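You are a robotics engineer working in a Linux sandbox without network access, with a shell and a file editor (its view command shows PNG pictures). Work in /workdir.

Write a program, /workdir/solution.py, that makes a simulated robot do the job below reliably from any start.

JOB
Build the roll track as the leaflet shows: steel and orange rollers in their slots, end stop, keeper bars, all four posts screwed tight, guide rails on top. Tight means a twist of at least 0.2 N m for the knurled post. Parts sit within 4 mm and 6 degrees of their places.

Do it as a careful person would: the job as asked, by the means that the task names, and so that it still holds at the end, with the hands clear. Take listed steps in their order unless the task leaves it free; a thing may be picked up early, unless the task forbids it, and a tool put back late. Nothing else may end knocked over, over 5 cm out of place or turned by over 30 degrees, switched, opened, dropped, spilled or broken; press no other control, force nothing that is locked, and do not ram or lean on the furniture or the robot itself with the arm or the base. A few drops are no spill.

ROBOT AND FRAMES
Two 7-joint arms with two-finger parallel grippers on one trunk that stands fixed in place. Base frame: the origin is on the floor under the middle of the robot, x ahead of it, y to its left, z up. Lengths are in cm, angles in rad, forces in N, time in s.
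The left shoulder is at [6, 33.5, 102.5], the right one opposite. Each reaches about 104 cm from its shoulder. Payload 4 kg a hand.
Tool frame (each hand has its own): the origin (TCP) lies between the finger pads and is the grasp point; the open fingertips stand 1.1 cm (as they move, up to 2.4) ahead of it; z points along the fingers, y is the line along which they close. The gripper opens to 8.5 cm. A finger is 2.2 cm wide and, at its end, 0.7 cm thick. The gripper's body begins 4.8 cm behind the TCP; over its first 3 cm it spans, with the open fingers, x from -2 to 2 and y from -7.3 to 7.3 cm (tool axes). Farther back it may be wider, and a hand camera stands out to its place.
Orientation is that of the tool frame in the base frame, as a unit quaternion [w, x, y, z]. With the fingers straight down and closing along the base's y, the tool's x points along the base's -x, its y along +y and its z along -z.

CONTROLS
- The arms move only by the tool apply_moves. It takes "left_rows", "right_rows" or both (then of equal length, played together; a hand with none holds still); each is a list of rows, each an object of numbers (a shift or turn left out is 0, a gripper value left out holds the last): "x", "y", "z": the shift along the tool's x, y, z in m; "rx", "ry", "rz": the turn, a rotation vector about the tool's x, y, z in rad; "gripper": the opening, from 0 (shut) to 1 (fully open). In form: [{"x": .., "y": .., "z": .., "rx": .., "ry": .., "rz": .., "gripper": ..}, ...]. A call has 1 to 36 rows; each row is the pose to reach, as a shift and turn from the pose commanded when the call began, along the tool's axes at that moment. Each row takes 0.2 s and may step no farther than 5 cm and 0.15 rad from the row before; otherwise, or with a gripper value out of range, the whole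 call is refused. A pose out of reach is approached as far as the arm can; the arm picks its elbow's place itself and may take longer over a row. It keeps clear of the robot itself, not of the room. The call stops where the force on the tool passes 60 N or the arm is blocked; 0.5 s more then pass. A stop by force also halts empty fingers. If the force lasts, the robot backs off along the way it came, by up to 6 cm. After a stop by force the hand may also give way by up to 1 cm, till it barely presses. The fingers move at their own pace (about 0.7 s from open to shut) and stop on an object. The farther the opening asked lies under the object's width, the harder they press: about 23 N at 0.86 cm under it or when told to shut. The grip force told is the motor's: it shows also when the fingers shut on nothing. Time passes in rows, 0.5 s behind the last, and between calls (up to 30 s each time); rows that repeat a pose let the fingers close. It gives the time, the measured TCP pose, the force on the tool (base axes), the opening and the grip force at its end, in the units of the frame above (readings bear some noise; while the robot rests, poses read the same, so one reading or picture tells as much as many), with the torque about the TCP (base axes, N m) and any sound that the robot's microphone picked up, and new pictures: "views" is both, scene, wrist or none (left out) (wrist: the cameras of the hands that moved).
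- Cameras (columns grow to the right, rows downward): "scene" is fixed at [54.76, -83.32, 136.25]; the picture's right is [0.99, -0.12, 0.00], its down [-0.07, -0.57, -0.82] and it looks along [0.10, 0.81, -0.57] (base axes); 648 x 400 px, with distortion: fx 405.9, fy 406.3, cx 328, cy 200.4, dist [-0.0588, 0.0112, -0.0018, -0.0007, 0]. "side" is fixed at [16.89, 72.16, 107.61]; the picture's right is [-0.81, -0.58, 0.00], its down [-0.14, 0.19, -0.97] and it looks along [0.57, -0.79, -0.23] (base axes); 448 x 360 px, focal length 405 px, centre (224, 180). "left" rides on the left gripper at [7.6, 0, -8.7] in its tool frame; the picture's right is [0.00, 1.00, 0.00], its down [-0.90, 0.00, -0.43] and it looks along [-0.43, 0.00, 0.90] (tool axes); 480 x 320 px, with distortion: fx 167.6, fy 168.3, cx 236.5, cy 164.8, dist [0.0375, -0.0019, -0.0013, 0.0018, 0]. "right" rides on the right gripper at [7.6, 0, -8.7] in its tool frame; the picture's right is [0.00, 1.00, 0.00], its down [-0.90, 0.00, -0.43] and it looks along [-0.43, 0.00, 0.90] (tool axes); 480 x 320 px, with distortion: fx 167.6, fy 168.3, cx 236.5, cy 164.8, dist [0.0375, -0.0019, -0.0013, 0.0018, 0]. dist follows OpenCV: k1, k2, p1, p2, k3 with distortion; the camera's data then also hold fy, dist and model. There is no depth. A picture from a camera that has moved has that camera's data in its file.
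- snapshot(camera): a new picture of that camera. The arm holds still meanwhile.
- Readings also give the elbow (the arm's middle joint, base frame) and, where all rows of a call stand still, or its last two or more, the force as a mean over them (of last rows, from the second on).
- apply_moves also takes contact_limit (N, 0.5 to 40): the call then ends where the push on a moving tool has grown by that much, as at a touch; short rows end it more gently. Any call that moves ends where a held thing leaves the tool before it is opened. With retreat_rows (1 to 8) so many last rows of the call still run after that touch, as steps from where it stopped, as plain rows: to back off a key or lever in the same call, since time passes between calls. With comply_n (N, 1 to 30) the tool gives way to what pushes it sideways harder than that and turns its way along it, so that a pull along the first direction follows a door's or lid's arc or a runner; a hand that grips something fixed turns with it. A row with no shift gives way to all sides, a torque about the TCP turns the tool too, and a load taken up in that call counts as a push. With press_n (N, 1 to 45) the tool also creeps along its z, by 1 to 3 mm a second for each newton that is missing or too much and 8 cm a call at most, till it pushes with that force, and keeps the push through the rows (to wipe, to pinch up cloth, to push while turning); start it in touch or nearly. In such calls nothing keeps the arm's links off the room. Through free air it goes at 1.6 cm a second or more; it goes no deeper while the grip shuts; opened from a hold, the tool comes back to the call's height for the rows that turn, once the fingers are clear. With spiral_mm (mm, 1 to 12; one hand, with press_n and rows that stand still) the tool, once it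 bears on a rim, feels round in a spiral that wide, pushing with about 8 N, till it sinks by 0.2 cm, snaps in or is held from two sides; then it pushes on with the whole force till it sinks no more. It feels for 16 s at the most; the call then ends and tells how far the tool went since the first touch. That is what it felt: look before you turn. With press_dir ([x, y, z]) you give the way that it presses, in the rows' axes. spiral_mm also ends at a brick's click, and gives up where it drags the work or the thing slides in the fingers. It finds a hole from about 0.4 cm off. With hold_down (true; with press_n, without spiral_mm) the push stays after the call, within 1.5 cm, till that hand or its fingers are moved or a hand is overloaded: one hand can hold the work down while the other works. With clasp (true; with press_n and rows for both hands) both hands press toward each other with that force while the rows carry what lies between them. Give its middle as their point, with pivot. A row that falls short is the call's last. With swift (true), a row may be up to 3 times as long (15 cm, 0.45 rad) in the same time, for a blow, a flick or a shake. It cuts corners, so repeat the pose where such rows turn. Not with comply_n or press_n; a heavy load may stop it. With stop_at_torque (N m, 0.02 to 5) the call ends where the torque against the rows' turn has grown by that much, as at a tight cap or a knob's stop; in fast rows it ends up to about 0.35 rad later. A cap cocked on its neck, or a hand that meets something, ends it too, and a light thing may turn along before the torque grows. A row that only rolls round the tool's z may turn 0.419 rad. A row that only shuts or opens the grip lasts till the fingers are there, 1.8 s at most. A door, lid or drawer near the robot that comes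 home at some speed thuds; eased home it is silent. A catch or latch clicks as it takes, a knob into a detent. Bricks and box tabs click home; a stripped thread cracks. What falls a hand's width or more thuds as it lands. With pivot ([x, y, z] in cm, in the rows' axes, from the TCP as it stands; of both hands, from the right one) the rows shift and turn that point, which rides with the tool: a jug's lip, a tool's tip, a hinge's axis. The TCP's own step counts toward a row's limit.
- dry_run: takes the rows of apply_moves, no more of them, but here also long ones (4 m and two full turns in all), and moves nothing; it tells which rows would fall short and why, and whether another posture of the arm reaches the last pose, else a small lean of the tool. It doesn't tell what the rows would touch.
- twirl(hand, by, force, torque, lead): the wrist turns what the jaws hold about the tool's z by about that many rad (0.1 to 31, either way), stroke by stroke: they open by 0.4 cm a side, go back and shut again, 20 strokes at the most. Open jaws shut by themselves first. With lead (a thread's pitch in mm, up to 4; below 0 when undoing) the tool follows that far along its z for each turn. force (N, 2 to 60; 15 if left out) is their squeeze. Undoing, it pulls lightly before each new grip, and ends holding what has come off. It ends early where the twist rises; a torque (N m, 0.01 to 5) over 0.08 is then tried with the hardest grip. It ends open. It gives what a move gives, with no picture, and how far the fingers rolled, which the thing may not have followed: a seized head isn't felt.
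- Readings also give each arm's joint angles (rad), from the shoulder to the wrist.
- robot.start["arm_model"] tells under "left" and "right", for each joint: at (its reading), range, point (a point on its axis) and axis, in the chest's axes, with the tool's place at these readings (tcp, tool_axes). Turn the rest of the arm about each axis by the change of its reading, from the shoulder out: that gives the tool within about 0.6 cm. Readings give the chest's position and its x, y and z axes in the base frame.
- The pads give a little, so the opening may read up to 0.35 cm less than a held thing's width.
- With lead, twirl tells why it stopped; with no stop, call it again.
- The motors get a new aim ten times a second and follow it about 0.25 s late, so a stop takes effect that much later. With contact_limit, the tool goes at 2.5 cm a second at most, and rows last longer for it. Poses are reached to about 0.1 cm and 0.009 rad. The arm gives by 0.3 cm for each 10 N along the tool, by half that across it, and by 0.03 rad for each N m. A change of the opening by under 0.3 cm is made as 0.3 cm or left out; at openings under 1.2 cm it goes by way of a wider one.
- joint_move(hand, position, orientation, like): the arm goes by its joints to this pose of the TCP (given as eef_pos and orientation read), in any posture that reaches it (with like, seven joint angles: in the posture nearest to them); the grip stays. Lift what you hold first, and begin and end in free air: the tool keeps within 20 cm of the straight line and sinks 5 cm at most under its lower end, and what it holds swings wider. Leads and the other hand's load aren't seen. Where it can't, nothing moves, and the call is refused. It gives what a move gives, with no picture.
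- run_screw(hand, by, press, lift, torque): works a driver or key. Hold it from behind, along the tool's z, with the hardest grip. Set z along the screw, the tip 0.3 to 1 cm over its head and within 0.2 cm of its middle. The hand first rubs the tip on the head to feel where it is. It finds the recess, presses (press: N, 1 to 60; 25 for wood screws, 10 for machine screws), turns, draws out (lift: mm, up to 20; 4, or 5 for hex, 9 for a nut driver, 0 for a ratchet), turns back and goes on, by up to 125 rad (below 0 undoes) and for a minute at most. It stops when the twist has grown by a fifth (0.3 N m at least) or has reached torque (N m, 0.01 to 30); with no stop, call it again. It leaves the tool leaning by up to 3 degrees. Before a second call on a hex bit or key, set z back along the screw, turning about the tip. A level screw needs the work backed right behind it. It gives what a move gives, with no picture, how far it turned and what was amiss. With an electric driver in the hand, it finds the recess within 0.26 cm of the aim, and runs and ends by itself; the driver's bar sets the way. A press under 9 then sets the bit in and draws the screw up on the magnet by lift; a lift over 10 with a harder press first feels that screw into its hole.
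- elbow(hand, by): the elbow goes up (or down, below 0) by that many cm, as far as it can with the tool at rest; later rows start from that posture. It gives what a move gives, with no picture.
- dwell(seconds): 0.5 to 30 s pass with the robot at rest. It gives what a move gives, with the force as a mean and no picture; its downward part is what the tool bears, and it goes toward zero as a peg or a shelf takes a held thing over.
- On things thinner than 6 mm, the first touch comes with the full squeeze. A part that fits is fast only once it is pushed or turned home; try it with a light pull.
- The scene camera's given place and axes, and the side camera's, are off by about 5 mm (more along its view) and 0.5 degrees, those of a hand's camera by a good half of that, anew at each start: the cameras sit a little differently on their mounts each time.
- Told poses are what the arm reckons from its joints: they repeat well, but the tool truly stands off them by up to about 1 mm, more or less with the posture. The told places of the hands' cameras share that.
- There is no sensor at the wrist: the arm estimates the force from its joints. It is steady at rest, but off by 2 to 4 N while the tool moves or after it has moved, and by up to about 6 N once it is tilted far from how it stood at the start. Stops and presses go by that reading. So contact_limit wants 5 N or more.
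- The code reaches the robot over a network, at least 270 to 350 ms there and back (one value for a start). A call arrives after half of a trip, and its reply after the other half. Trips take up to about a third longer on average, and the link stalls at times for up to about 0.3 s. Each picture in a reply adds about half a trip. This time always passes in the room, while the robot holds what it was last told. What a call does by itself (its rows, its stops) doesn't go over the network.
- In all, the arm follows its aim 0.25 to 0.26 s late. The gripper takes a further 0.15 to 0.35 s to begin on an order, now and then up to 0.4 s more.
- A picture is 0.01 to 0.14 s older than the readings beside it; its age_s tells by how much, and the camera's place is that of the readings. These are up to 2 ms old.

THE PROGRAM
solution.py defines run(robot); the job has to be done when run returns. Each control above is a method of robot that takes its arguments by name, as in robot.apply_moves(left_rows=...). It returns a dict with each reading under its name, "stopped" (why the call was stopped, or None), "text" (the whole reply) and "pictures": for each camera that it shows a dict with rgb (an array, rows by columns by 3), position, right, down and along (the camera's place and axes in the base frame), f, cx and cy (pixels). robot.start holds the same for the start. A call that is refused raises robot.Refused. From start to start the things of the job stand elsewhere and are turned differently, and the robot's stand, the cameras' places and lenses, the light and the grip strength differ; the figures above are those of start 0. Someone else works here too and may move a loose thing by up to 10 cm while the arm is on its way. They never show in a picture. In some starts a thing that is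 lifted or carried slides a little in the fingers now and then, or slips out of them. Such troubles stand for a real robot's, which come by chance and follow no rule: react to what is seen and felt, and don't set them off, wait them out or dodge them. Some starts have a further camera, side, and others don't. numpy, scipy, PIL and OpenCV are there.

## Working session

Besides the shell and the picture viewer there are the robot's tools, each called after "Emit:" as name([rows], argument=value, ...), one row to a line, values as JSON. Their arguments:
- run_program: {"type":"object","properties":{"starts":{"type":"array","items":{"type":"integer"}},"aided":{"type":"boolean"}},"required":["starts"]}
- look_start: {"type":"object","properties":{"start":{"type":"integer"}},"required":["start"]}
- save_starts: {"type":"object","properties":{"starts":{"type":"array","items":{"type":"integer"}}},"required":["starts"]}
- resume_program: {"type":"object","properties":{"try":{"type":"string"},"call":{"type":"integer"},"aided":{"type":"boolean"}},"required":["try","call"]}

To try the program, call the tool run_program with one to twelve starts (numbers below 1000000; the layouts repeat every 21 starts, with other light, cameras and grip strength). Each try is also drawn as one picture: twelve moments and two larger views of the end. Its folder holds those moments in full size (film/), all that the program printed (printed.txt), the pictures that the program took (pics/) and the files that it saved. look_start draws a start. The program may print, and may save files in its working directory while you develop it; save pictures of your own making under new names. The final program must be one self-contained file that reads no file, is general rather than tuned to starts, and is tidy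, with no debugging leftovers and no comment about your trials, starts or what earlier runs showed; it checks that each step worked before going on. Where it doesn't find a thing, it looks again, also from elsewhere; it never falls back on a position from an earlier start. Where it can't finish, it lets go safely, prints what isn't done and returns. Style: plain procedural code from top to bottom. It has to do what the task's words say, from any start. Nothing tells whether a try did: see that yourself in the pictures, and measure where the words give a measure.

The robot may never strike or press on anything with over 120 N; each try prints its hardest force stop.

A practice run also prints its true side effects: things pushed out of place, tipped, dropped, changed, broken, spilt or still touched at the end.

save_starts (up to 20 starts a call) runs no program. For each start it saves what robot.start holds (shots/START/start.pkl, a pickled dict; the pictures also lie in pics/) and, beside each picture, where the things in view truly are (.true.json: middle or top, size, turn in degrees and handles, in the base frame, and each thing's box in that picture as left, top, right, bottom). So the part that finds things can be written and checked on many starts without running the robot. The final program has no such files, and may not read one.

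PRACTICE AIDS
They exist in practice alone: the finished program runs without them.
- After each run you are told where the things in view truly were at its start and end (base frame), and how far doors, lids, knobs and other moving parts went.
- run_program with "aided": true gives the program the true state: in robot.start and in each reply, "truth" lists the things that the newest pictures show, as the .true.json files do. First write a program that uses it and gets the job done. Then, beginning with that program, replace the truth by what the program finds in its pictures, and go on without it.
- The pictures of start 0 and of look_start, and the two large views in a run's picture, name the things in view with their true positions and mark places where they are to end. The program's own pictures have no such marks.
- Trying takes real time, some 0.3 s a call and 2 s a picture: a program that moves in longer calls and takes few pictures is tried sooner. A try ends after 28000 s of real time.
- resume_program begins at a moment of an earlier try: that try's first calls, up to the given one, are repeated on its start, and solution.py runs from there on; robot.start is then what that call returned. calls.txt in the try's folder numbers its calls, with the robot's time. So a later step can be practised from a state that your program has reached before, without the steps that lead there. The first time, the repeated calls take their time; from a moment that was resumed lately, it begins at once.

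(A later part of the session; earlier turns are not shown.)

Emit:
run_program(starts=[21,30,31,33,34,37,40,41,51,54,58,61])

```text
start 21: the program ran to its end; ended at 343 s after 145 calls; force stops 0; side effects: none; picture: runs/014_start21/film.png
truly, at the start (base frame, cm): track frame middle [75.7, 1.3, 77.3], turned -97.0 degrees; steel roller middle [74.5, 22.7, 76.4], turned -99.0 degrees; steel roller middle [74.3, -30.3, 76.4], turned -77.0 degrees; rubber brake roller middle [76.7, 36.5, 76.4], turned -99.0 degrees; steel roller middle [72.7, -23.5, 76.4], turned -77.0 degrees; rubber brake roller middle [75.6, 29.6, 76.4], turned -99.0 degrees; end stop middle [76.0, -41.9, 76.5], turned -71.0 degrees; keeper bar middle [61.4, 17.1, 74.4], turned -82.0 degrees; guide rail middle [55.7, 15.2, 74.6], turned -87.0 degrees; keeper bar middle [60.4, -14.1, 74.4], turned -88.0 degrees; guide rail middle [56.1, -12.4, 74.6], turned -92.0 degrees; knurled post middle [65.6, 38.8, 77.0], turned -103.0 degrees; knurled post middle [64.6, -39.9, 77.0], turned -75.0 degrees; knurled post middle [60.2, 33.2, 77.0], turned -106.0 degrees; knurled post middle [62.7, -31.7, 77.0], turned -68.0 degrees; short roller rack middle [73.5, -26.8, 74.5], turned -77.0 degrees
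truly, at the end (base frame, cm): track frame middle [61.9, 1.8, 77.3], turned -89.0 degrees; steel roller middle [61.7, 14.0, 78.0], turned -89.0 degrees; steel roller middle [62.0, -2.2, 78.0], turned -89.0 degrees; rubber brake roller middle [76.7, 36.5, 76.4], turned -99.0 degrees; steel roller middle [61.9, 8.6, 78.0], turned -89.0 degrees; rubber brake roller middle [75.6, 29.5, 76.4], turned -99.0 degrees; end stop middle [76.0, -41.9, 76.5], turned -71.0 degrees; keeper bar middle [65.9, 55.2, 74.4], turned 0.0 degrees; guide rail middle [65.8, 61.2, 74.6], turned 0.0 degrees; keeper bar middle [66.1, -54.9, 74.4], turned 180.0 degrees; guide rail middle [66.1, -60.9, 74.6], turned -180.0 degrees; knurled post middle [65.6, 38.8, 77.0], turned -103.0 degrees; knurled post middle [64.6, -39.9, 77.0], turned -75.0 degrees; knurled post middle [60.2, 33.2, 77.0], turned -106.0 degrees; knurled post middle [62.7, -31.7, 77.0], turned -68.0 degrees; short roller rack middle [73.5, -26.8, 74.5], turned -77.0 degrees

start 30: the program ran to its end; ended at 272 s after 85 calls; force stops 0; side effects: none; picture: runs/014_start30/film.png
truly, at the start (base frame, cm): track frame middle [77.8, 0.0, 77.3], turned -80.0 degrees; steel roller middle [75.8, 23.8, 76.4], turned -94.0 degrees; steel roller middle [76.1, -31.2, 76.4], turned -84.0 degrees; rubber brake roller middle [76.8, 37.8, 76.4], turned -94.0 degrees; steel roller middle [75.4, -24.2, 76.4], turned -84.0 degrees; rubber brake roller middle [76.3, 30.8, 76.4], turned -94.0 degrees; end stop middle [72.0, -40.3, 76.5], turned -87.0 degrees; keeper bar middle [61.5, 12.3, 74.4], turned -92.0 degrees; guide rail middle [56.2, 17.5, 74.6], turned -87.0 degrees; keeper bar middle [63.3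, -15.3, 74.4], turned -89.0 degrees; guide rail middle [55.0, -15.9, 74.6], turned -93.0 degrees; knurled post middle [57.4, 36.1, 77.0], turned -79.0 degrees; knurled post middle [56.7, -33.5, 77.0], turned -90.0 degrees; knurled post middle [62.4, 30.6, 77.0], turned -94.0 degrees; knurled post middle [61.4, -36.6, 77.0], turned -100.0 degrees; short roller rack middle [75.7, -27.5, 74.5], turned -84.0 degrees
truly, at the end (base frame, cm): track frame middle [77.8, 0.0, 77.3], turned -80.0 degrees; steel roller middle [75.8, 23.8, 76.4], turned -94.0 degrees; steel roller middle [76.1, -31.2, 76.4], turned -84.0 degrees; rubber brake roller middle [76.8, 37.8, 76.4], turned -94.0 degrees; steel roller middle [75.4, -24.2, 76.4], turned -84.0 degrees; rubber brake roller middle [76.3, 30.8, 76.4], turned -94.0 degrees; end stop middle [72.0, -40.3, 76.5], turned -87.0 degrees; keeper bar middle [63.7, 32.5, 76.7], turned -51.0 degrees; guide rail middle [66.1, 61.1, 74.6], turned 0.0 degrees; keeper bar middle [66.1, -55.1, 74.4], turned 180.0 degrees; guide rail middle [66.1, -61.2, 74.6], turned 180.0 degrees; knurled post middle [57.4, 36.1, 77.0], turned -79.0 degrees; knurled post middle [56.7, -33.5, 77.0], turned -90.0 degrees; knurled post middle [62.4, 30.6, 77.0], turned -94.0 degrees; knurled post middle [61.4, -36.6, 77.0], turned -100.0 degrees; short roller rack middle [75.7, -27.5, 74.5], turned -84.0 degrees
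~~~~~~~~~~~^^^^^^^^^^^^^^^^^^^^^^^
  File "solution.py", line 764, in look_around
    raise RuntimeError("the %s was not found" % lost_parts()[0]["kind"])
RuntimeError: the steel roller was not found

start 31: the program ran to its end; ended at 353 s after 146 calls; force stops 0; side effects: none; picture: runs/014_start31/film.png
truly, at the start (base frame, cm): track frame middle [76.7, -0.1, 77.3], turned -94.0 degrees; steel roller middle [73.2, 23.3, 76.4], turned -108.0 degrees; steel roller middle [78.1, -31.0, 76.4], turned -96.0 degrees; rubber brake roller middle [77.6, 36.6, 76.4], turned -108.0 degrees; steel roller middle [78.8, -24.0, 76.4], turned -96.0 degrees; rubber brake roller middle [75.4, 30.0, 76.4], turned -108.0 degrees; end stop middle [70.6, -39.8, 76.5], turned -80.0 degrees; keeper bar middle [61.5, 17.1, 74.4], turned -96.0 degrees; guide rail middle [55.2, 14.5, 74.6], turned -93.0 degrees; keeper bar middle [60.8, -9.7, 74.4], turned -89.0 degrees; guide rail middle [54.4, -18.8, 74.6], turned -92.0 degrees; knurled post middle [55.9, 31.5, 77.0], turned -80.0 degrees; knurled post middle [57.4, -35.1, 77.0], turned -54.0 degrees; knurled post middle [60.6, 36.9, 77.0], turned -61.0 degrees; knurled post middle [65.0, -33.0, 77.0], turned -102.0 degrees; short roller rack middle [78.5, -27.3, 74.5], turned -96.0 degrees
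truly, at the end (base frame, cm): track frame middle [61.9, -0.5, 77.3], turned -91.0 degrees; steel roller middle [62.2, 11.7, 78.0], turned -91.0 degrees; steel roller middle [61.8, -4.5, 78.0], turned -91.0 degrees; rubber brake roller middle [77.6, 36.6, 76.4], turned -108.0 degrees; steel roller middle [62.1, 6.3, 78.0], turned -91.0 degrees; rubber brake roller middle [75.4, 30.0, 76.4], turned -108.0 degrees; end stop middle [70.6, -39.8, 76.5], turned -80.0 degrees; keeper bar middle [65.9, 54.8, 74.4], turned 0.0 degrees; guide rail middle [65.8, 60.8, 74.6], turned 0.0 degrees; keeper bar middle [66.0, -54.0, 74.4], turned 180.0 degrees; guide rail middle [65.9, -59.9, 74.6], turned 180.0 degrees; knurled post middle [55.9, 31.5, 77.0], turned -80.0 degrees; knurled post middle [57.4, -35.1, 77.0], turned -54.0 degrees; knurled post middle [60.6, 36.9, 77.0], turned -61.0 degrees; knurled post middle [65.0, -33.0, 77.0], turned -102.0 degrees; short roller rack middle [78.5, -27.6, 74.5], turned -96.0 degrees

start 33: the program ran to its end; ended at 387 s after 159 calls; force stops 0; side effects: none; picture: runs/014_start33/film.png
truly, at the start (base frame, cm): track frame middle [78.9, -0.9, 77.3], turned -90.0 degrees; steel roller middle [75.4, 19.6, 76.4], turned -94.0 degrees; steel roller middle [74.0, -30.9, 76.4], turned -94.0 degrees; rubber brake roller middle [76.4, 33.6, 76.4], turned -94.0 degrees; steel roller middle [74.4, -23.9, 76.4], turned -94.0 degrees; rubber brake roller middle [75.9, 26.6, 76.4], turned -94.0 degrees; end stop middle [67.6, -37.6, 76.5], turned -78.0 degrees; keeper bar middle [61.2, 13.9, 74.4], turned -95.0 degrees; guide rail middle [56.3, 14.5, 74.6], turned -90.0 degrees; keeper bar middle [60.4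, -13.4, 74.4], turned -93.0 degrees; guide rail middle [53.9, -13.1, 74.6], turned -88.0 degrees; knurled post middle [57.4, 32.8, 77.0], turned -75.0 degrees; knurled post middle [57.1, -33.4, 77.0], turned -94.0 degrees; knurled post middle [62.6, 36.0, 77.0], turned -107.0 degrees; knurled post middle [61.6, -31.3, 77.0], turned -91.0 degrees; short roller rack middle [74.2, -27.2, 74.5], turned -94.0 degrees
truly, at the end (base frame, cm): track frame middle [62.2, -1.6, 77.3], turned -92.0 degrees; steel roller middle [62.5, 10.6, 78.0], turned -92.0 degrees; steel roller middle [62.1, -5.6, 78.0], turned -91.0 degrees; rubber brake roller middle [76.4, 33.6, 76.4], turned -94.0 degrees; steel roller middle [62.3, 5.2, 78.0], turned -92.0 degrees; rubber brake roller middle [75.9, 26.6, 76.4], turned -94.0 degrees; end stop middle [67.6, -37.6, 76.5], turned -78.0 degrees; keeper bar middle [65.9, 50.8, 74.4], turned 0.0 degrees; guide rail middle [65.9, 60.9, 74.6], turned 1.0 degrees; keeper bar middle [66.0, -52.9, 74.4], turned -180.0 degrees; guide rail middle [66.0, -58.9, 74.6], turned -180.0 degrees; knurled post middle [57.4, 32.8, 77.0], turned -75.0 degrees; knurled post middle [57.1, -33.4, 77.0], turned -94.0 degrees; knurled post middle [62.6, 36.0, 77.0], turned -107.0 degrees; knurled post middle [61.6, -31.3, 77.0], turned -91.0 degrees; short roller rack middle [74.2, -27.6, 74.5], turned -94.0 degrees

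start 34: the program ran to its end; ended at 350 s after 143 calls; force stops 0; side effects: none; picture: runs/014_start34/film.png
truly, at the start (base frame, cm): track frame middle [75.7, 0.7, 77.3], turned -96.0 degrees; steel roller middle [77.2, 26.7, 76.4], turned -92.0 degrees; steel roller middle [75.8, -28.5, 76.4], turned -97.0 degrees; rubber brake roller middle [77.7, 40.7, 76.4], turned -92.0 degrees; steel roller middle [76.7, -21.6, 76.4], turned -97.0 degrees; rubber brake roller middle [77.5, 33.7, 76.4], turned -92.0 degrees; end stop middle [68.3, -39.9, 76.5], turned -103.0 degrees; keeper bar middle [59.9, 12.9, 74.4], turned -90.0 degrees; guide rail middle [54.6, 13.6, 74.6], turned -88.0 degrees; keeper bar middle [63.1, -14.0, 74.4], turned -89.0 degrees; guide rail middle [57.1, -14.2, 74.6], turned -101.0 degrees; knurled post middle [64.7, 22.1, 77.0], turned -91.0 degrees; knurled post middle [58.5, -37.7, 77.0], turned -99.0 degrees; knurled post middle [65.9, 34.6, 77.0], turned -96.0 degrees; knurled post middle [60.2, -32.7, 77.0], turned -101.0 degrees; short roller rack middle [76.3, -24.9, 74.5], turned -97.0 degrees
truly, at the end (base frame, cm): track frame middle [62.1, 0.1, 77.3], turned -92.0 degrees; steel roller middle [62.5, 12.3, 78.0], turned -92.0 degrees; steel roller middle [62.0, -3.9, 78.0], turned -92.0 degrees; rubber brake roller middle [77.7, 40.7, 76.4], turned -92.0 degrees; steel roller middle [62.4, 6.9, 78.0], turned -92.0 degrees; rubber brake roller middle [77.5, 33.7, 76.4], turned -92.0 degrees; end stop middle [68.3, -39.9, 76.5], turned -103.0 degrees; keeper bar middle [65.8, 51.0, 74.4], turned 0.0 degrees; guide rail middle [65.8, 61.0, 74.6], turned 0.0 degrees; keeper bar middle [66.0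, -52.9, 74.4], turned -180.0 degrees; guide rail middle [66.0, -58.9, 74.6], turned -180.0 degrees; knurled post middle [64.7, 22.1, 77.0], turned -91.0 degrees; knurled post middle [58.5, -37.7, 77.0], turned -99.0 degrees; knurled post middle [65.9, 34.6, 77.0], turned -96.0 degrees; knurled post middle [60.2, -32.7, 77.0], turned -101.0 degrees; short roller rack middle [76.3, -25.1, 74.5], turned -98.0 degrees

start 37: the program ran to its end; ended at 351 s after 145 calls; force stops 0; side effects: none; picture: runs/014_start37/film.png
truly, at the start (base frame, cm): track frame middle [78.0, 2.3, 77.3], turned -94.0 degrees; steel roller middle [73.7, 25.8, 76.4], turned -100.0 degrees; steel roller middle [76.1, -28.8, 76.4], turned -66.0 degrees; rubber brake roller middle [76.2, 39.6, 76.4], turned -100.0 degrees; steel roller middle [73.3, -22.4, 76.4], turned -66.0 degrees; rubber brake roller middle [75.0, 32.7, 76.4], turned -100.0 degrees; end stop middle [63.7, -39.4, 76.5], turned -64.0 degrees; keeper bar middle [62.6, 13.5, 74.4], turned -91.0 degrees; guide rail middle [56.4, 14.0, 74.6], turned -82.0 degrees; keeper bar middle [61.2, -13.9, 74.4], turned -90.0 degrees; guide rail middle [56.2, -14.5, 74.6], turned -89.0 degrees; knurled post middle [57.2, 35.0, 77.0], turned -100.0 degrees; knurled post middle [57.7, -31.9, 77.0], turned -93.0 degrees; knurled post middle [58.0, 30.3, 77.0], turned -89.0 degrees; knurled post middle [64.7, -31.0, 77.0], turned -61.0 degrees; long roller rack middle [75.0, 32.8, 74.5], turned -100.0 degrees
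truly, at the end (base frame, cm): track frame middle [62.2, 1.6, 77.3], turned -89.0 degrees; steel roller middle [62.1, 13.8, 78.0], turned -89.0 degrees; steel roller middle [62.3, -2.4, 78.0], turned -89.0 degrees; rubber brake roller middle [76.2, 39.6, 76.4], turned -100.0 degrees; steel roller middle [62.1, 8.4, 78.0], turned -89.0 degrees; rubber brake roller middle [75.0, 32.7, 76.4], turned -100.0 degrees; end stop middle [63.7, -39.4, 76.5], turned -64.0 degrees; keeper bar middle [66.0, 54.9, 74.4], turned 0.0 degrees; guide rail middle [66.2, 60.9, 74.6], turned 0.0 degrees; keeper bar middle [66.0, -54.8, 74.4], turned -180.0 degrees; guide rail middle [66.0, -60.8, 74.6], turned -180.0 degrees; knurled post middle [57.2, 35.0, 77.0], turned -100.0 degrees; knurled post middle [57.7, -31.9, 77.0], turned -93.0 degrees; knurled post middle [58.0, 30.3, 77.0], turned -89.0 degrees; knurled post middle [64.7, -31.0, 77.0], turned -61.0 degrees; short roller rack middle [74.7, -25.7, 74.5], turned -66.0 degrees

start 40: the program ran to its end; ended at 359 s after 146 calls; force stops 0; side effects: none; picture: runs/014_start40/film.png
truly, at the start (base frame, cm): track frame middle [72.6, -0.7, 77.3], turned -88.0 degrees; steel roller middle [75.9, 21.2, 76.4], turned -101.0 degrees; steel roller middle [79.1, -30.7, 76.4], turned -83.0 degrees; rubber brake roller middle [78.6, 34.9, 76.4], turned -101.0 degrees; steel roller middle [78.3, -23.7, 76.4], turned -83.0 degrees; rubber brake roller middle [77.2, 28.0, 76.4], turned -101.0 degrees; end stop middle [70.5, -40.9, 76.5], turned -124.0 degrees; keeper bar middle [60.3, 15.8, 74.4], turned -93.0 degrees; guide rail middle [55.8, 12.4, 74.6], turned -88.0 degrees; keeper bar middle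 [60.6, -11.8, 74.4], turned -94.0 degrees; guide rail middle [55.7, -15.2, 74.6], turned -92.0 degrees; knurled post middle [57.0, 33.8, 77.0], turned -119.0 degrees; knurled post middle [58.3, -34.0, 77.0], turned -81.0 degrees; knurled post middle [65.2, 32.6, 77.0], turned -72.0 degrees; knurled post middle [66.6, -21.3, 77.0], turned -100.0 degrees
truly, at the end (base frame, cm): track frame middle [62.1, -1.1, 77.3], turned -91.0 degrees; steel roller middle [62.4, 11.1, 78.0], turned -91.0 degrees; steel roller middle [62.2, -5.1, 78.0], turned -91.0 degrees; rubber brake roller middle [78.6, 34.9, 76.4], turned -101.0 degrees; steel roller middle [62.2, 5.7, 78.0], turned -91.0 degrees; rubber brake roller middle [77.2, 28.0, 76.4], turned -101.0 degrees; end stop middle [70.5, -40.9, 76.5], turned -124.0 degrees; keeper bar middle [66.1, 54.9, 74.4], turned 0.0 degrees; guide rail middle [66.0, 60.9, 74.6], turned 0.0 degrees; keeper bar middle [66.0, -55.0, 74.4], turned 180.0 degrees; guide rail middle [65.9, -60.9, 74.6], turned 180.0 degrees; knurled post middle [57.0, 33.8, 77.0], turned -119.0 degrees; knurled post middle [58.3, -34.0, 77.0], turned -81.0 degrees; knurled post middle [65.2, 32.6, 77.0], turned -72.0 degrees; knurled post middle [66.6, -21.3, 77.0], turned -100.0 degrees; short roller rack middle [78.8, -27.3, 74.5], turned -84.0 degrees

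start 41: the program ran to its end; ended at 213 s after 92 calls; force stops 0; side effects: none; picture: runs/014_start41/film.png
truly, at the start (base frame, cm): track frame middle [75.1, 0.9, 77.3], turned -79.0 degrees; steel roller middle [74.6, 24.9, 76.4], turned -105.0 degrees; steel roller middle [77.1, -31.6, 76.4], turned -84.0 degrees; rubber brake roller middle [78.3, 38.4, 76.4], turned -105.0 degrees; steel roller middle [76.4, -24.6, 76.4], turned -84.0 degrees; rubber brake roller middle [76.4, 31.6, 76.4], turned -105.0 degrees; end stop middle [71.2, -38.4, 76.5], turned -98.0 degrees; keeper bar middle [60.1, 16.1, 74.4], turned -93.0 degrees; guide rail middle [55.1, 12.2, 74.6], turned -90.0 degrees; keeper bar middle [60.7, -13.9, 74.4], turned -85.0 degrees; guide rail middle [55.7, -14.9, 74.6], turned -90.0 degrees; knurled post middle [55.6, 34.8, 77.0], turned -71.0 degrees; knurled post middle [55.9, -31.9, 77.0], turned -81.0 degrees; knurled post middle [63.0, 37.0, 77.0], turned -106.0 degrees; knurled post middle [62.2, -33.2, 77.0], turned -113.0 degrees; short roller rack middle [76.7, -27.9, 74.5], turned -84.0 degrees
truly, at the end (base frame, cm): track frame middle [75.1, 0.9, 77.3], turned -79.0 degrees; steel roller middle [74.6, 24.9, 76.4], turned -105.0 degrees; steel roller middle [77.1, -31.6, 76.4], turned -84.0 degrees; rubber brake roller middle [78.3, 38.4, 76.4], turned -105.0 degrees; steel roller middle [76.4, -24.6, 76.4], turned -84.0 degrees; rubber brake roller middle [76.4, 31.6, 76.4], turned -105.0 degrees; end stop middle [71.2, -38.4, 76.5], turned -98.0 degrees; keeper bar middle [60.1, 16.1, 74.4], turned -93.0 degrees; guide rail middle [66.0, 61.1, 74.6], turned 0.0 degrees; keeper bar middle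 [66.0, -54.7, 74.4], turned -180.0 degrees; guide rail middle [66.0, -60.8, 74.6], turned 180.0 degrees; knurled post middle [55.6, 34.8, 77.0], turned -71.0 degrees; knurled post middle [55.9, -31.9, 77.0], turned -81.0 degrees; knurled post middle [63.0, 37.0, 77.0], turned -106.0 degrees; knurled post middle [62.2, -33.2, 77.0], turned -113.0 degrees; short roller rack middle [76.7, -27.9, 74.5], turned -84.0 degrees
ar)
                                            ~~~~~~~^^^^^^^^^^^^^^^^^
  File "solution.py", line 917, in persist
    raise RuntimeError(reason)
RuntimeError: the left hand did not get to its place

start 51: the program ran to its end; ended at 354 s after 145 calls; force stops 0; side effects: none; picture: runs/014_start51/film.png
truly, at the start (base frame, cm): track frame middle [77.8, 0.0, 77.3], turned -80.0 degrees; steel roller middle [75.8, 23.8, 76.4], turned -94.0 degrees; steel roller middle [76.1, -31.2, 76.4], turned -84.0 degrees; rubber brake roller middle [76.8, 37.8, 76.4], turned -94.0 degrees; steel roller middle [75.4, -24.2, 76.4], turned -84.0 degrees; rubber brake roller middle [76.3, 30.8, 76.4], turned -94.0 degrees; end stop middle [72.0, -40.3, 76.5], turned -87.0 degrees; keeper bar middle [61.5, 12.3, 74.4], turned -92.0 degrees; guide rail middle [56.2, 17.5, 74.6], turned -87.0 degrees; keeper bar middle [63.3, -15.3, 74.4], turned -89.0 degrees; guide rail middle [55.0, -15.9, 74.6], turned -93.0 degrees; knurled post middle [57.4, 36.1, 77.0], turned -79.0 degrees; knurled post middle [56.7, -33.5, 77.0], turned -90.0 degrees; knurled post middle [62.4, 30.6, 77.0], turned -94.0 degrees; knurled post middle [61.4, -36.6, 77.0], turned -100.0 degrees; short roller rack middle [75.7, -27.5, 74.5], turned -84.0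 degrees
truly, at the end (base frame, cm): track frame middle [61.9, -0.4, 77.3], turned -90.0 degrees; steel roller middle [62.0, 11.8, 78.0], turned -90.0 degrees; steel roller middle [61.9, -4.4, 78.0], turned -90.0 degrees; rubber brake roller middle [76.7, 37.8, 76.4], turned -94.0 degrees; steel roller middle [62.0, 6.4, 78.0], turned -90.0 degrees; rubber brake roller middle [76.3, 30.8, 76.4], turned -94.0 degrees; end stop middle [72.0, -40.3, 76.5], turned -87.0 degrees; keeper bar middle [66.0, 54.9, 74.4], turned 0.0 degrees; guide rail middle [66.0, 60.9, 74.6], turned 0.0 degrees; keeper bar middle [66.0, -54.9, 74.4], turned 180.0 degrees; guide rail middle [65.9, -60.9, 74.6], turned 180.0 degrees; knurled post middle [57.4, 36.1, 77.0], turned -79.0 degrees; knurled post middle [56.7, -33.5, 77.0], turned -90.0 degrees; knurled post middle [62.4, 30.6, 77.0], turned -94.0 degrees; knurled post middle [61.4, -36.6, 77.0], turned -100.0 degrees; short roller rack middle [75.8, -27.7, 74.5], turned -84.0 degrees

start 54: the program ran to its end; ended at 350 s after 143 calls; force stops 0; side effects: none; picture: runs/014_start54/film.png
truly, at the start (base frame, cm): track frame middle [78.9, -0.9, 77.3], turned -90.0 degrees; steel roller middle [75.4, 19.6, 76.4], turned -94.0 degrees; steel roller middle [74.0, -30.9, 76.4], turned -94.0 degrees; rubber brake roller middle [76.4, 33.6, 76.4], turned -94.0 degrees; steel roller middle [74.4, -23.9, 76.4], turned -94.0 degrees; rubber brake roller middle [75.9, 26.6, 76.4], turned -94.0 degrees; end stop middle [67.6, -37.6, 76.5], turned -78.0 degrees; keeper bar middle [61.2, 13.9, 74.4], turned -95.0 degrees; guide rail middle [56.3, 14.5, 74.6], turned -90.0 degrees; keeper bar middle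 [60.4, -13.4, 74.4], turned -93.0 degrees; guide rail middle [53.9, -13.1, 74.6], turned -88.0 degrees; knurled post middle [57.4, 32.8, 77.0], turned -75.0 degrees; knurled post middle [57.1, -33.4, 77.0], turned -94.0 degrees; knurled post middle [62.6, 36.0, 77.0], turned -107.0 degrees; knurled post middle [61.6, -31.3, 77.0], turned -91.0 degrees; short roller rack middle [74.2, -27.2, 74.5], turned -94.0 degrees
truly, at the end (base frame, cm): track frame middle [62.0, -1.3, 77.3], turned -91.0 degrees; steel roller middle [62.1, 10.9, 78.0], turned -90.0 degrees; steel roller middle [61.9, -5.3, 78.0], turned -91.0 degrees; rubber brake roller middle [76.4, 33.5, 76.4], turned -94.0 degrees; steel roller middle [62.0, 5.5, 78.0], turned -91.0 degrees; rubber brake roller middle [75.9, 26.5, 76.4], turned -94.0 degrees; end stop middle [67.6, -37.6, 76.5], turned -78.0 degrees; keeper bar middle [65.9, 51.1, 74.4], turned 1.0 degrees; guide rail middle [65.9, 61.1, 74.6], turned 0.0 degrees; keeper bar middle [66.1, -55.0, 74.4], turned -180.0 degrees; guide rail middle [66.1, -61.0, 74.6], turned -180.0 degrees; knurled post middle [57.4, 32.8, 77.0], turned -75.0 degrees; knurled post middle [57.1, -33.4, 77.0], turned -94.0 degrees; knurled post middle [62.6, 36.0, 77.0], turned -107.0 degrees; knurled post middle [61.6, -31.3, 77.0], turned -91.0 degrees; short roller rack middle [74.2, -27.3, 74.5], turned -94.0 degrees

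start 58: the program ran to its end; ended at 375 s after 153 calls; force stops 0; side effects: none; picture: runs/014_start58/film.png
truly, at the start (base frame, cm): track frame middle [78.0, 2.3, 77.3], turned -94.0 degrees; steel roller middle [73.7, 25.8, 76.4], turned -100.0 degrees; steel roller middle [76.1, -28.8, 76.4], turned -66.0 degrees; rubber brake roller middle [76.2, 39.6, 76.4], turned -100.0 degrees; steel roller middle [73.3, -22.4, 76.4], turned -66.0 degrees; rubber brake roller middle [75.0, 32.7, 76.4], turned -100.0 degrees; end stop middle [63.7, -39.4, 76.5], turned -64.0 degrees; keeper bar middle [62.6, 13.5, 74.4], turned -91.0 degrees; guide rail middle [56.4, 14.0, 74.6], turned -82.0 degrees; keeper bar middle [61.2, -13.9, 74.4], turned -90.0 degrees; guide rail middle [56.2, -14.5, 74.6], turned -89.0 degrees; knurled post middle [57.2, 35.0, 77.0], turned -100.0 degrees; knurled post middle [57.7, -31.9, 77.0], turned -93.0 degrees; knurled post middle [58.0, 30.3, 77.0], turned -89.0 degrees; knurled post middle [64.7, -31.0, 77.0], turned -61.0 degrees
truly, at the end (base frame, cm): track frame middle [61.4, 1.6, 77.3], turned -90.0 degrees; steel roller middle [61.3, 13.8, 78.0], turned -90.0 degrees; steel roller middle [61.5, -2.4, 78.0], turned -90.0 degrees; rubber brake roller middle [76.2, 39.6, 76.4], turned -100.0 degrees; steel roller middle [61.4, 8.4, 78.0], turned -89.0 degrees; rubber brake roller middle [75.0, 32.7, 76.4], turned -100.0 degrees; end stop middle [63.7, -39.4, 76.5], turned -64.0 degrees; keeper bar middle [66.0, 54.9, 74.4], turned 0.0 degrees; guide rail middle [66.0, 61.0, 74.6], turned 0.0 degrees; keeper bar middle [66.1, -54.9, 74.4], turned -180.0 degrees; guide rail middle [66.0,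 -61.0, 74.6], turned -180.0 degrees; knurled post middle [57.2, 35.0, 77.0], turned -100.0 degrees; knurled post middle [57.7, -31.9, 77.0], turned -93.0 degrees; knurled post middle [58.0, 30.3, 77.0], turned -89.0 degrees; knurled post middle [64.7, -31.0, 77.0], turned -61.0 degrees; short roller rack middle [74.7, -25.6, 74.5], turned -66.0 degrees

start 61: the program ran to its end; ended at 349 s after 144 calls; force stops 0; side effects: none; picture: runs/014_start61/film.png
truly, at the start (base frame, cm): track frame middle [72.6, -0.7, 77.3], turned -88.0 degrees; steel roller middle [75.9, 21.2, 76.4], turned -101.0 degrees; steel roller middle [79.1, -30.7, 76.4], turned -83.0 degrees; rubber brake roller middle [78.6, 34.9, 76.4], turned -101.0 degrees; steel roller middle [78.3, -23.7, 76.4], turned -83.0 degrees; rubber brake roller middle [77.2, 28.0, 76.4], turned -101.0 degrees; end stop middle [70.5, -40.9, 76.5], turned -124.0 degrees; keeper bar middle [60.3, 15.8, 74.4], turned -93.0 degrees; guide rail middle [55.8, 12.4, 74.6], turned -88.0 degrees; keeper bar middle [60.6, -11.8, 74.4], turned -94.0 degrees; guide rail middle [55.7, -15.2, 74.6], turned -92.0 degrees; knurled post middle [57.0, 33.8, 77.0], turned -119.0 degrees; knurled post middle [58.3, -34.0, 77.0], turned -81.0 degrees; knurled post middle [65.2, 32.6, 77.0], turned -72.0 degrees; knurled post middle [66.6, -21.3, 77.0], turned -100.0 degrees; short roller rack middle [78.7, -27.0, 74.5], turned -83.0 degrees
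truly, at the end (base frame, cm): track frame middle [62.0, -1.2, 77.3], turned -91.0 degrees; steel roller middle [62.1, 11.0, 78.0], turned -90.0 degrees; steel roller middle [61.9, -5.2, 78.0], turned -91.0 degrees; rubber brake roller middle [78.6, 34.9, 76.4], turned -101.0 degrees; steel roller middle [62.0, 5.5, 78.0], turned -91.0 degrees; rubber brake roller middle [77.2, 28.0, 76.4], turned -101.0 degrees; end stop middle [70.5, -40.9, 76.5], turned -124.0 degrees; keeper bar middle [66.2, 55.1, 74.4], turned 0.0 degrees; guide rail middle [66.2, 61.1, 74.6], turned 0.0 degrees; keeper bar middle [66.0, -55.0, 74.4], turned -180.0 degrees; guide rail middle [66.2, -61.0, 74.6], turned 180.0 degrees; knurled post middle [57.0, 33.8, 77.0], turned -119.0 degrees; knurled post middle [58.3, -34.0, 77.0], turned -81.0 degrees; knurled post middle [65.2, 32.6, 77.0], turned -72.0 degrees; knurled post middle [66.6, -21.3, 77.0], turned -100.0 degrees; short roller rack middle [78.7, -27.1, 74.5], turned -83.0 degrees
```

```bash
cd /workdir; for d in runs/014*; do echo "$d: $(grep -E "SETBACK|SLID" $d/log.txt | cut -c1-70 | uniq -c | tr -s ' ' | tr '\n' ';')"; done; grep -B7 -A3 -m1 SETBACK runs/014_start30/log.txt | cut -c1-330; echo; grep -B12 -A6 -m1 SETBACK runs/014_start41/log.txt | cut -c1-330
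```

```text
runs/014_start21:  2 SLID;
runs/014_start30:  1 SETBACK the keeper bar slipped out of the fingers;
runs/014_start31:  5 SLID;
runs/014_start33:  1 SETBACK the keeper bar slipped out of the fingers; 1 SLID;
runs/014_start34: 
runs/014_start37:  1 SLID;
runs/014_start40:  4 SLID;
runs/014_start41:  1 SETBACK the guide rail met something on its way down; 6 SETBACK the left hand did not get to its place;
runs/014_start51: 
runs/014_start54: 
runs/014_start58:  1 SETBACK the fingers met something on the way to the guide rail; 5 SLID;
runs/014_start61:  3 SLID;
 #56 156s apply_moves {'contact_limit': 8} l n18 [61.41, 12.71, 76.77] F[-0.4, 1.5, 1.2] w3.20 J-0.3,1.2 
 #57 158s apply_moves  l n1 [61.41, 12.72, 76.75] F[-1.7, 0.7, 0.6] w1.61 J-0.3,1.2 
 #58 159s apply_moves {'views': 'wrist'} l n1 [61.39, 12.7, 76.75] F[-1.6, 0.3, 0.7] w1.61 J-0.3,1.2 
track keeper bar 0.93 [-0.12 -0.07  0.  ] 0.09
 #59 162s apply_moves  l n6 [61.47, 12.74, 85.45] F[-0.6, 0.0, -2.7] w1.61 J-0.3,1.2 
 #60 165s apply_moves  l n18 [64.06, 38.55, 85.29] F[-0.2, 0.1, -0.8] w0.00 J-0.1,0.8 stopped in row 11 (left hand): the held 
   TEXT stopped in row 11 (left hand): the held thing left the tool; the commanded pose is now the measured one
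SETBACK the keeper bar slipped out of the fingers
 #61 167s apply_moves  l n7 [51.98, 38.18, 94.95] F[1.8, -1.6, -1.5] w8.49 J0.1,0.3 
 #62 168s apply_moves {'views': 'wrist'} l n1 [51.98, 38.21, 94.91] F[1.0, -1.8, -1.5] w8.49 J0.1,0.3 
 #63 172s apply_moves  l n17 [64.36, 50.53, 94.96] F[-1.1, 0.7, -0.1] w8.49 J-0.3,1.9 

plan guide rail left 1.09 3.2 [55.2  12.6  76.81] -90
 #43 120s apply_moves  l n2 [55.2, 12.57, 85.35] F[0.1, 2.2, 1.1] w3.23 J-0.4,1.2 
 #44 124s apply_moves {'contact_limit': 8} l n18 [55.17, 12.58, 76.78] F[1.3, 0.2, 1.8] w3.23 J-0.3,1.2 
 #45 125s apply_moves  l n1 [55.17, 12.61, 76.89] F[1.5, 1.7, 2.1] w1.60 J-0.3,1.2 
 #46 126s apply_moves {'views': 'wrist'} l n1 [55.17, 12.61, 76.89] F[1.8, 1.6, 3.2] w1.60 J-0.3,1.2 
track guide rail 0.91 [ 0.09 -0.02  0.  ] -0.13
 #47 129s apply_moves  l n6 [55.23, 12.59, 85.35] F[0.5, -0.9, -1.7] w1.60 J-0.4,1.2 
 #48 134s apply_moves  l n20 [65.51, 60.83, 85.33] F[2.4, -1.3, -1.2] w1.60 J0.1,0.6 
 #49 135s apply_moves {'views': 'wrist'} l n1 [65.52, 60.78, 85.37] F[2.9, -1.4, -1.5] w1.60 J0.1,0.6 
loose guide rail 0.86 0.93 [0.19 0.09 0.03] [-0.   -0.95  0.13]
grip guide rail 0.81 0.93 [0.15 0.09 0.01]
 #50 138s apply_moves {'contact_limit': 6} l n18 [65.55, 60.93, 81.91] F[0.6, 0.5, -1.3] w1.60 J0.1,0.6 stopped in row 9 (left hand): the force 
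SETBACK the guide rail met something on its way down
 #51 140s apply_moves  l n3 [65.56, 60.89, 85.43] F[1.0, 1.6, 0.1] w1.60 J0.1,0.6 
 #52 142s apply_moves  l n2 [65.39, 61.01, 85.36] F[2.9, 0.4, -0.2] w1.60 J0.1,0.6 
 #53 142s apply_moves {'views': 'wrist'} l n1 [65.4, 61.01, 85.36] F[2.9, 0.3, -0.2] w1.60 J0.1,0.6 
loose guide rail 0.86 0.93 [0.19 0.12 0.03] [-0.02 -0.94  0.15]
grip guide rail 0.8 0.93 [-0.12  0.12  0.01]
 #54 147s apply_moves {'contact_limit': 6} l n18 [65.6, 61.02, 76.88] F[2.0, 1.2, 0.0] w1.60 J0.1,0.6 
```

```bash
cd /workdir && grep -A22 -E "^ #54 " runs/014_start41/log.txt | cut -c1-230; echo ======; grep -B5 -A28 -m1 SETBACK runs/014_start33/log.txt | cut -c1-170;  echo ======; grep -A100 -m1 SETBACK runs/014_start30/log.txt | grep -vE "^along| #" | head -24 | cut -c1-170
```

```text
 #54 147s apply_moves {'contact_limit': 6} l n18 [65.6, 61.02, 76.88] F[2.0, 1.2, 0.0] w1.60 J0.1,0.6 
 #55 149s apply_moves  l n1 [65.62, 61.0, 76.78] F[0.8, -0.8, 0.2] w2.80 J0.1,0.6 
 #56 151s apply_moves  l n6 [65.62, 61.0, 85.44] F[2.5, 1.4, -0.6] w2.80 J0.1,0.6 
 #57 153s apply_moves  l n7 [53.62, 61.14, 94.92] F[0.5, 0.3, 0.1] w8.51 J-0.0,0.8 
 #58 154s apply_moves {'views': 'wrist'} l n1 [53.64, 61.16, 94.9] F[1.6, -0.2, -0.1] w8.51 J-0.0,0.8 
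 #59 158s apply_moves  l n17 [62.67, 70.08, 94.84] F[2.0, -0.2, -0.5] w8.51 J-0.3,1.8  left hand out of reach, approached as far as the arm can
 #60 159s apply_moves  l n5 [62.68, 70.03, 94.97] F[3.1, 1.6, 0.7] w8.51 J-0.3,1.8  left hand out of reach, approached as far as the arm can
 #61 160s apply_moves  l n5 [62.68, 70.03, 94.95] F[1.6, 0.6, 0.2] w8.51 J-0.2,1.8  left hand out of reach, approached as far as the arm can
SETBACK the left hand did not get to its place
 #62 163s apply_moves  l n13 [53.7, 61.04, 94.96] F[1.5, 1.6, 0.4] w8.51 J-0.1,0.8 
 #63 164s apply_moves {'views': 'wrist'} l n1 [53.68, 61.04, 94.93] F[1.4, 1.5, 0.3] w8.51 J-0.1,0.8 
 #64 168s apply_moves  l n17 [62.71, 70.11, 94.89] F[2.2, 0.6, 0.5] w8.51 J-0.2,1.8  left hand out of reach, approached as far as the arm can
 #65 170s apply_moves  l n5 [62.67, 70.15, 95.09] F[1.3, -0.3, 0.4] w8.51 J-0.2,1.8  left hand out of reach, approached as far as the arm can
 #66 171s apply_moves  l n5 [62.68, 70.15, 95.02] F[2.3, -0.7, 1.0] w8.51 J-0.2,1.8  left hand out of reach, approached as far as the arm can
SETBACK the left hand did not get to its place
 #67 174s apply_moves  l n13 [53.64, 60.97, 94.9] F[1.8, 1.5, 1.8] w8.51 J-0.1,0.8 
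 #68 175s apply_moves {'views': 'wrist'} l n1 [53.65, 61.0, 94.9] F[1.7, 1.6, 1.5] w8.51 J-0.1,0.8 
 #69 179s apply_moves  l n17 [62.68, 70.07, 94.84] F[-0.6, 0.7, -2.0] w8.51 J-0.3,1.8  left hand out of reach, approached as far as the arm can
 #70 180s apply_moves  l n5 [62.73, 70.08, 94.95] F[1.9, -0.4, 2.5] w8.51 J-0.3,1.8  left hand out of reach, approached as far as the arm can
 #71 181s apply_moves  l n5 [62.71, 70.11, 94.88] F[1.8, 0.0, 1.8] w8.51 J-0.3,1.8  left hand out of reach, approached as far as the arm can
SETBACK the left hand did not get to its place
 #72 185s apply_moves  l n13 [53.66, 60.96, 94.97] F[2.9, -0.7, 0.7] w8.51 J-0.1,0.8 
 #73 186s apply_moves {'views': 'wrist'} l n1 [53.67, 60.97, 94.94] F[2.7, -0.7, 0.7] w8.51 J-0.1,0.8 
======
 #32 93s apply_moves  r n1 [60.43, -13.91, 76.69] F[-2.2, -0.8, 2.3] w1.60 J-0.4,1.1 
 #33 94s apply_moves {'views': 'wrist'} r n1 [60.43, -13.91, 76.69] F[-2.0, -0.5, 2.5] w1.60 J-0.4,1.1 
track keeper bar 0.93 [0.09 0.03 0.  ] -0.0
 #34 96s apply_moves  r n6 [60.4, -13.88, 83.21] F[-1.7, 0.5, 1.4] w0.00 J-0.4,1.1 stopped in row 5 (right hand): the held 
   TEXT stopped in row 5 (right hand): the held thing left the tool; the commanded pose is now the measured one
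SETBACK the keeper bar slipped out of the fingers
 #35 98s apply_moves  r n2 [60.4, -13.92, 85.42] F[-1.3, 1.1, 1.2] w0.00 J-0.4,1.1 
 #36 102s apply_moves  r n17 [48.09, -13.34, 94.89] F[-3.1, -1.9, -0.2] w8.53 J0.2,-0.6 
 #37 103s apply_moves {'views': 'wrist'} r n1 [48.12, -13.33, 94.89] F[-3.0, -1.9, -0.3] w8.53 J0.2,-0.6 
 #38 107s apply_moves  r n17 [60.43, -25.83, 94.96] F[-1.2, -0.7, 2.1] w8.53 J-0.6,1.4 
 #39 108s apply_moves {'views': 'wrist'} r n1 [60.42, -25.83, 94.99] F[-1.2, -0.8, 2.0] w8.53 J-0.6,1.4 
along 0.84 0.84 [-0. -0.  0.]
track frame 0.84 [-0.01 -0.09  0.  ] -0.02
along 0.75 0.75 [-0.  0. -0.]
track steel roller 0.75 [-0.04 -0.09 -0.  ] 0.13
along 0.81 0.81 [0. 0. 0.]
track steel roller 0.81 [-0.02 -0.07  0.  ] 0.32
along 0.8 0.8 [-0.  0.  0.]
track end stop 0.8 [-0.   -0.15  0.  ] -0.05
track guide rail 0.93 [-0.04 -0.13  0.  ] 0.04
track post 0.79 [ 0.   -0.13  0.  ] -0.04
track post 0.83 [ 0.03  0.3  -0.  ] -0.0
find keeper bar [0.97, 0.65, 0.61, 0.37] [ 60.31 -13.56  74.  ] [-0. -0.  1.]
plan keeper bar right 4.71 3.2 [ 60.29 -13.98  76.77] 87
 #40 115s apply_moves  r n7 [60.32, -13.93, 85.2] F[-2.2, -0.4, 1.6] w3.23 J-0.5,1.1 
 #41 116s apply_moves {'views': 'wrist'} r n1 [60.32, -13.94, 85.26] F[-2.8, -0.2, 2.1] w3.23 J-0.5,1.1 
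track keeper bar 0.97 [-0.    0.07  0.  ] -0.1
plan keeper bar right 4.71 3.2 [ 60.29 -13.91  76.77] 87
 #42 118s apply_moves  r n2 [60.32, -13.89, 85.45] F[-2.9, -2.1, 1.7] w3.23 J-0.5,1.1 
 #43 122s apply_moves {'contact_limit': 8} r n18 [60.19, -13.93, 76.7] F[-3.4, 0.5, 1.0] w3.23 J-0.4,1.1 
 #44 124s apply_moves  r n1 [60.22, -14.0, 76.71] F[-2.1, -1.0, 2.1] w1.60 J-0.4,1.1 
 #45 125s apply_moves {'views': 'wrist'} r n1 [60.22, -14.0, 76.71] F[-2.1, -0.8, 2.0] w1.60 J-0.4,1.1 
track keeper bar 0.93 [0.01 0.06 0.  ] 0.02
 #46 128s apply_moves  r n6 [60.27, -13.93, 85.43] F[-3.0, -1.9, 1.2] w1.60 J-0.5,1.1 
======
SETBACK the keeper bar slipped out of the fingers
track steel roller 0.34 [ 0.09 -0.14 -0.  ] -0.48
track orange roller 0.73 [ 0.02 -0.09 -0.  ] 0.06
track orange roller 0.71 [ 0.01 -0.09 -0.  ] 0.16
track guide rail 0.96 [-0.12  0.07 -0.  ] 0.26
track post 0.72 [ 0.07 -0.08 -0.  ] 0.02
track post 0.77 [ 0.08 -0.11  0.  ] -0.1
find steel roller [0.17, 0.12, 0.33] [75.77 23.71 76.57] [0. 0. 1.]
find keeper bar [0.67, 0.45, 0.49, 0.55, 0.4, 0.34, 0.31] [63.69 32.4  74.  ] [0. 0. 1.]
track frame 0.9 [0.01 0.01 0.01] 0.16
track steel roller 0.66 [0.05 0.06 0.  ] 0.13
track orange roller 0.78 [0.01 0.03 0.  ] -0.05
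track orange roller 0.78 [0.01 0.02 0.  ] -0.07
track keeper bar 0.57 [0.02 0.04 0.  ] 0.11
track guide rail 0.96 [ 0.  0. -0.] 0.0
track post 0.82 [-0.02  0.05  0.  ] -0.1
track post 0.83 [0.02 0.05 0.  ] -0.67
find steel roller [0.17, 0.1, 0.31] [93.64 11.62 76.17] [0. 0. 1.]
track frame 0.9 [0.01 0.01 0.02] -0.04
track steel roller 0.57 [ 0.17 -0.18  0.  ] -3.68
track steel roller 0.7 [0.   0.02 0.  ] -0.26
track orange roller 0.77 [ 0.01 -0.02  0.  ] 0.06
track orange roller 0.76 [ 0.01 -0.01  0.  ] -0.1
track end stop 0.76 [ 0.11  0.15 -0.  ] 0.68
```

```bash
cd /workdir && python3 ov.py 014_start30 62 64 && ls runs/014_start30/film | tail -3
```

```text
09_205s.png
10_234s.png
11_272s.png
```

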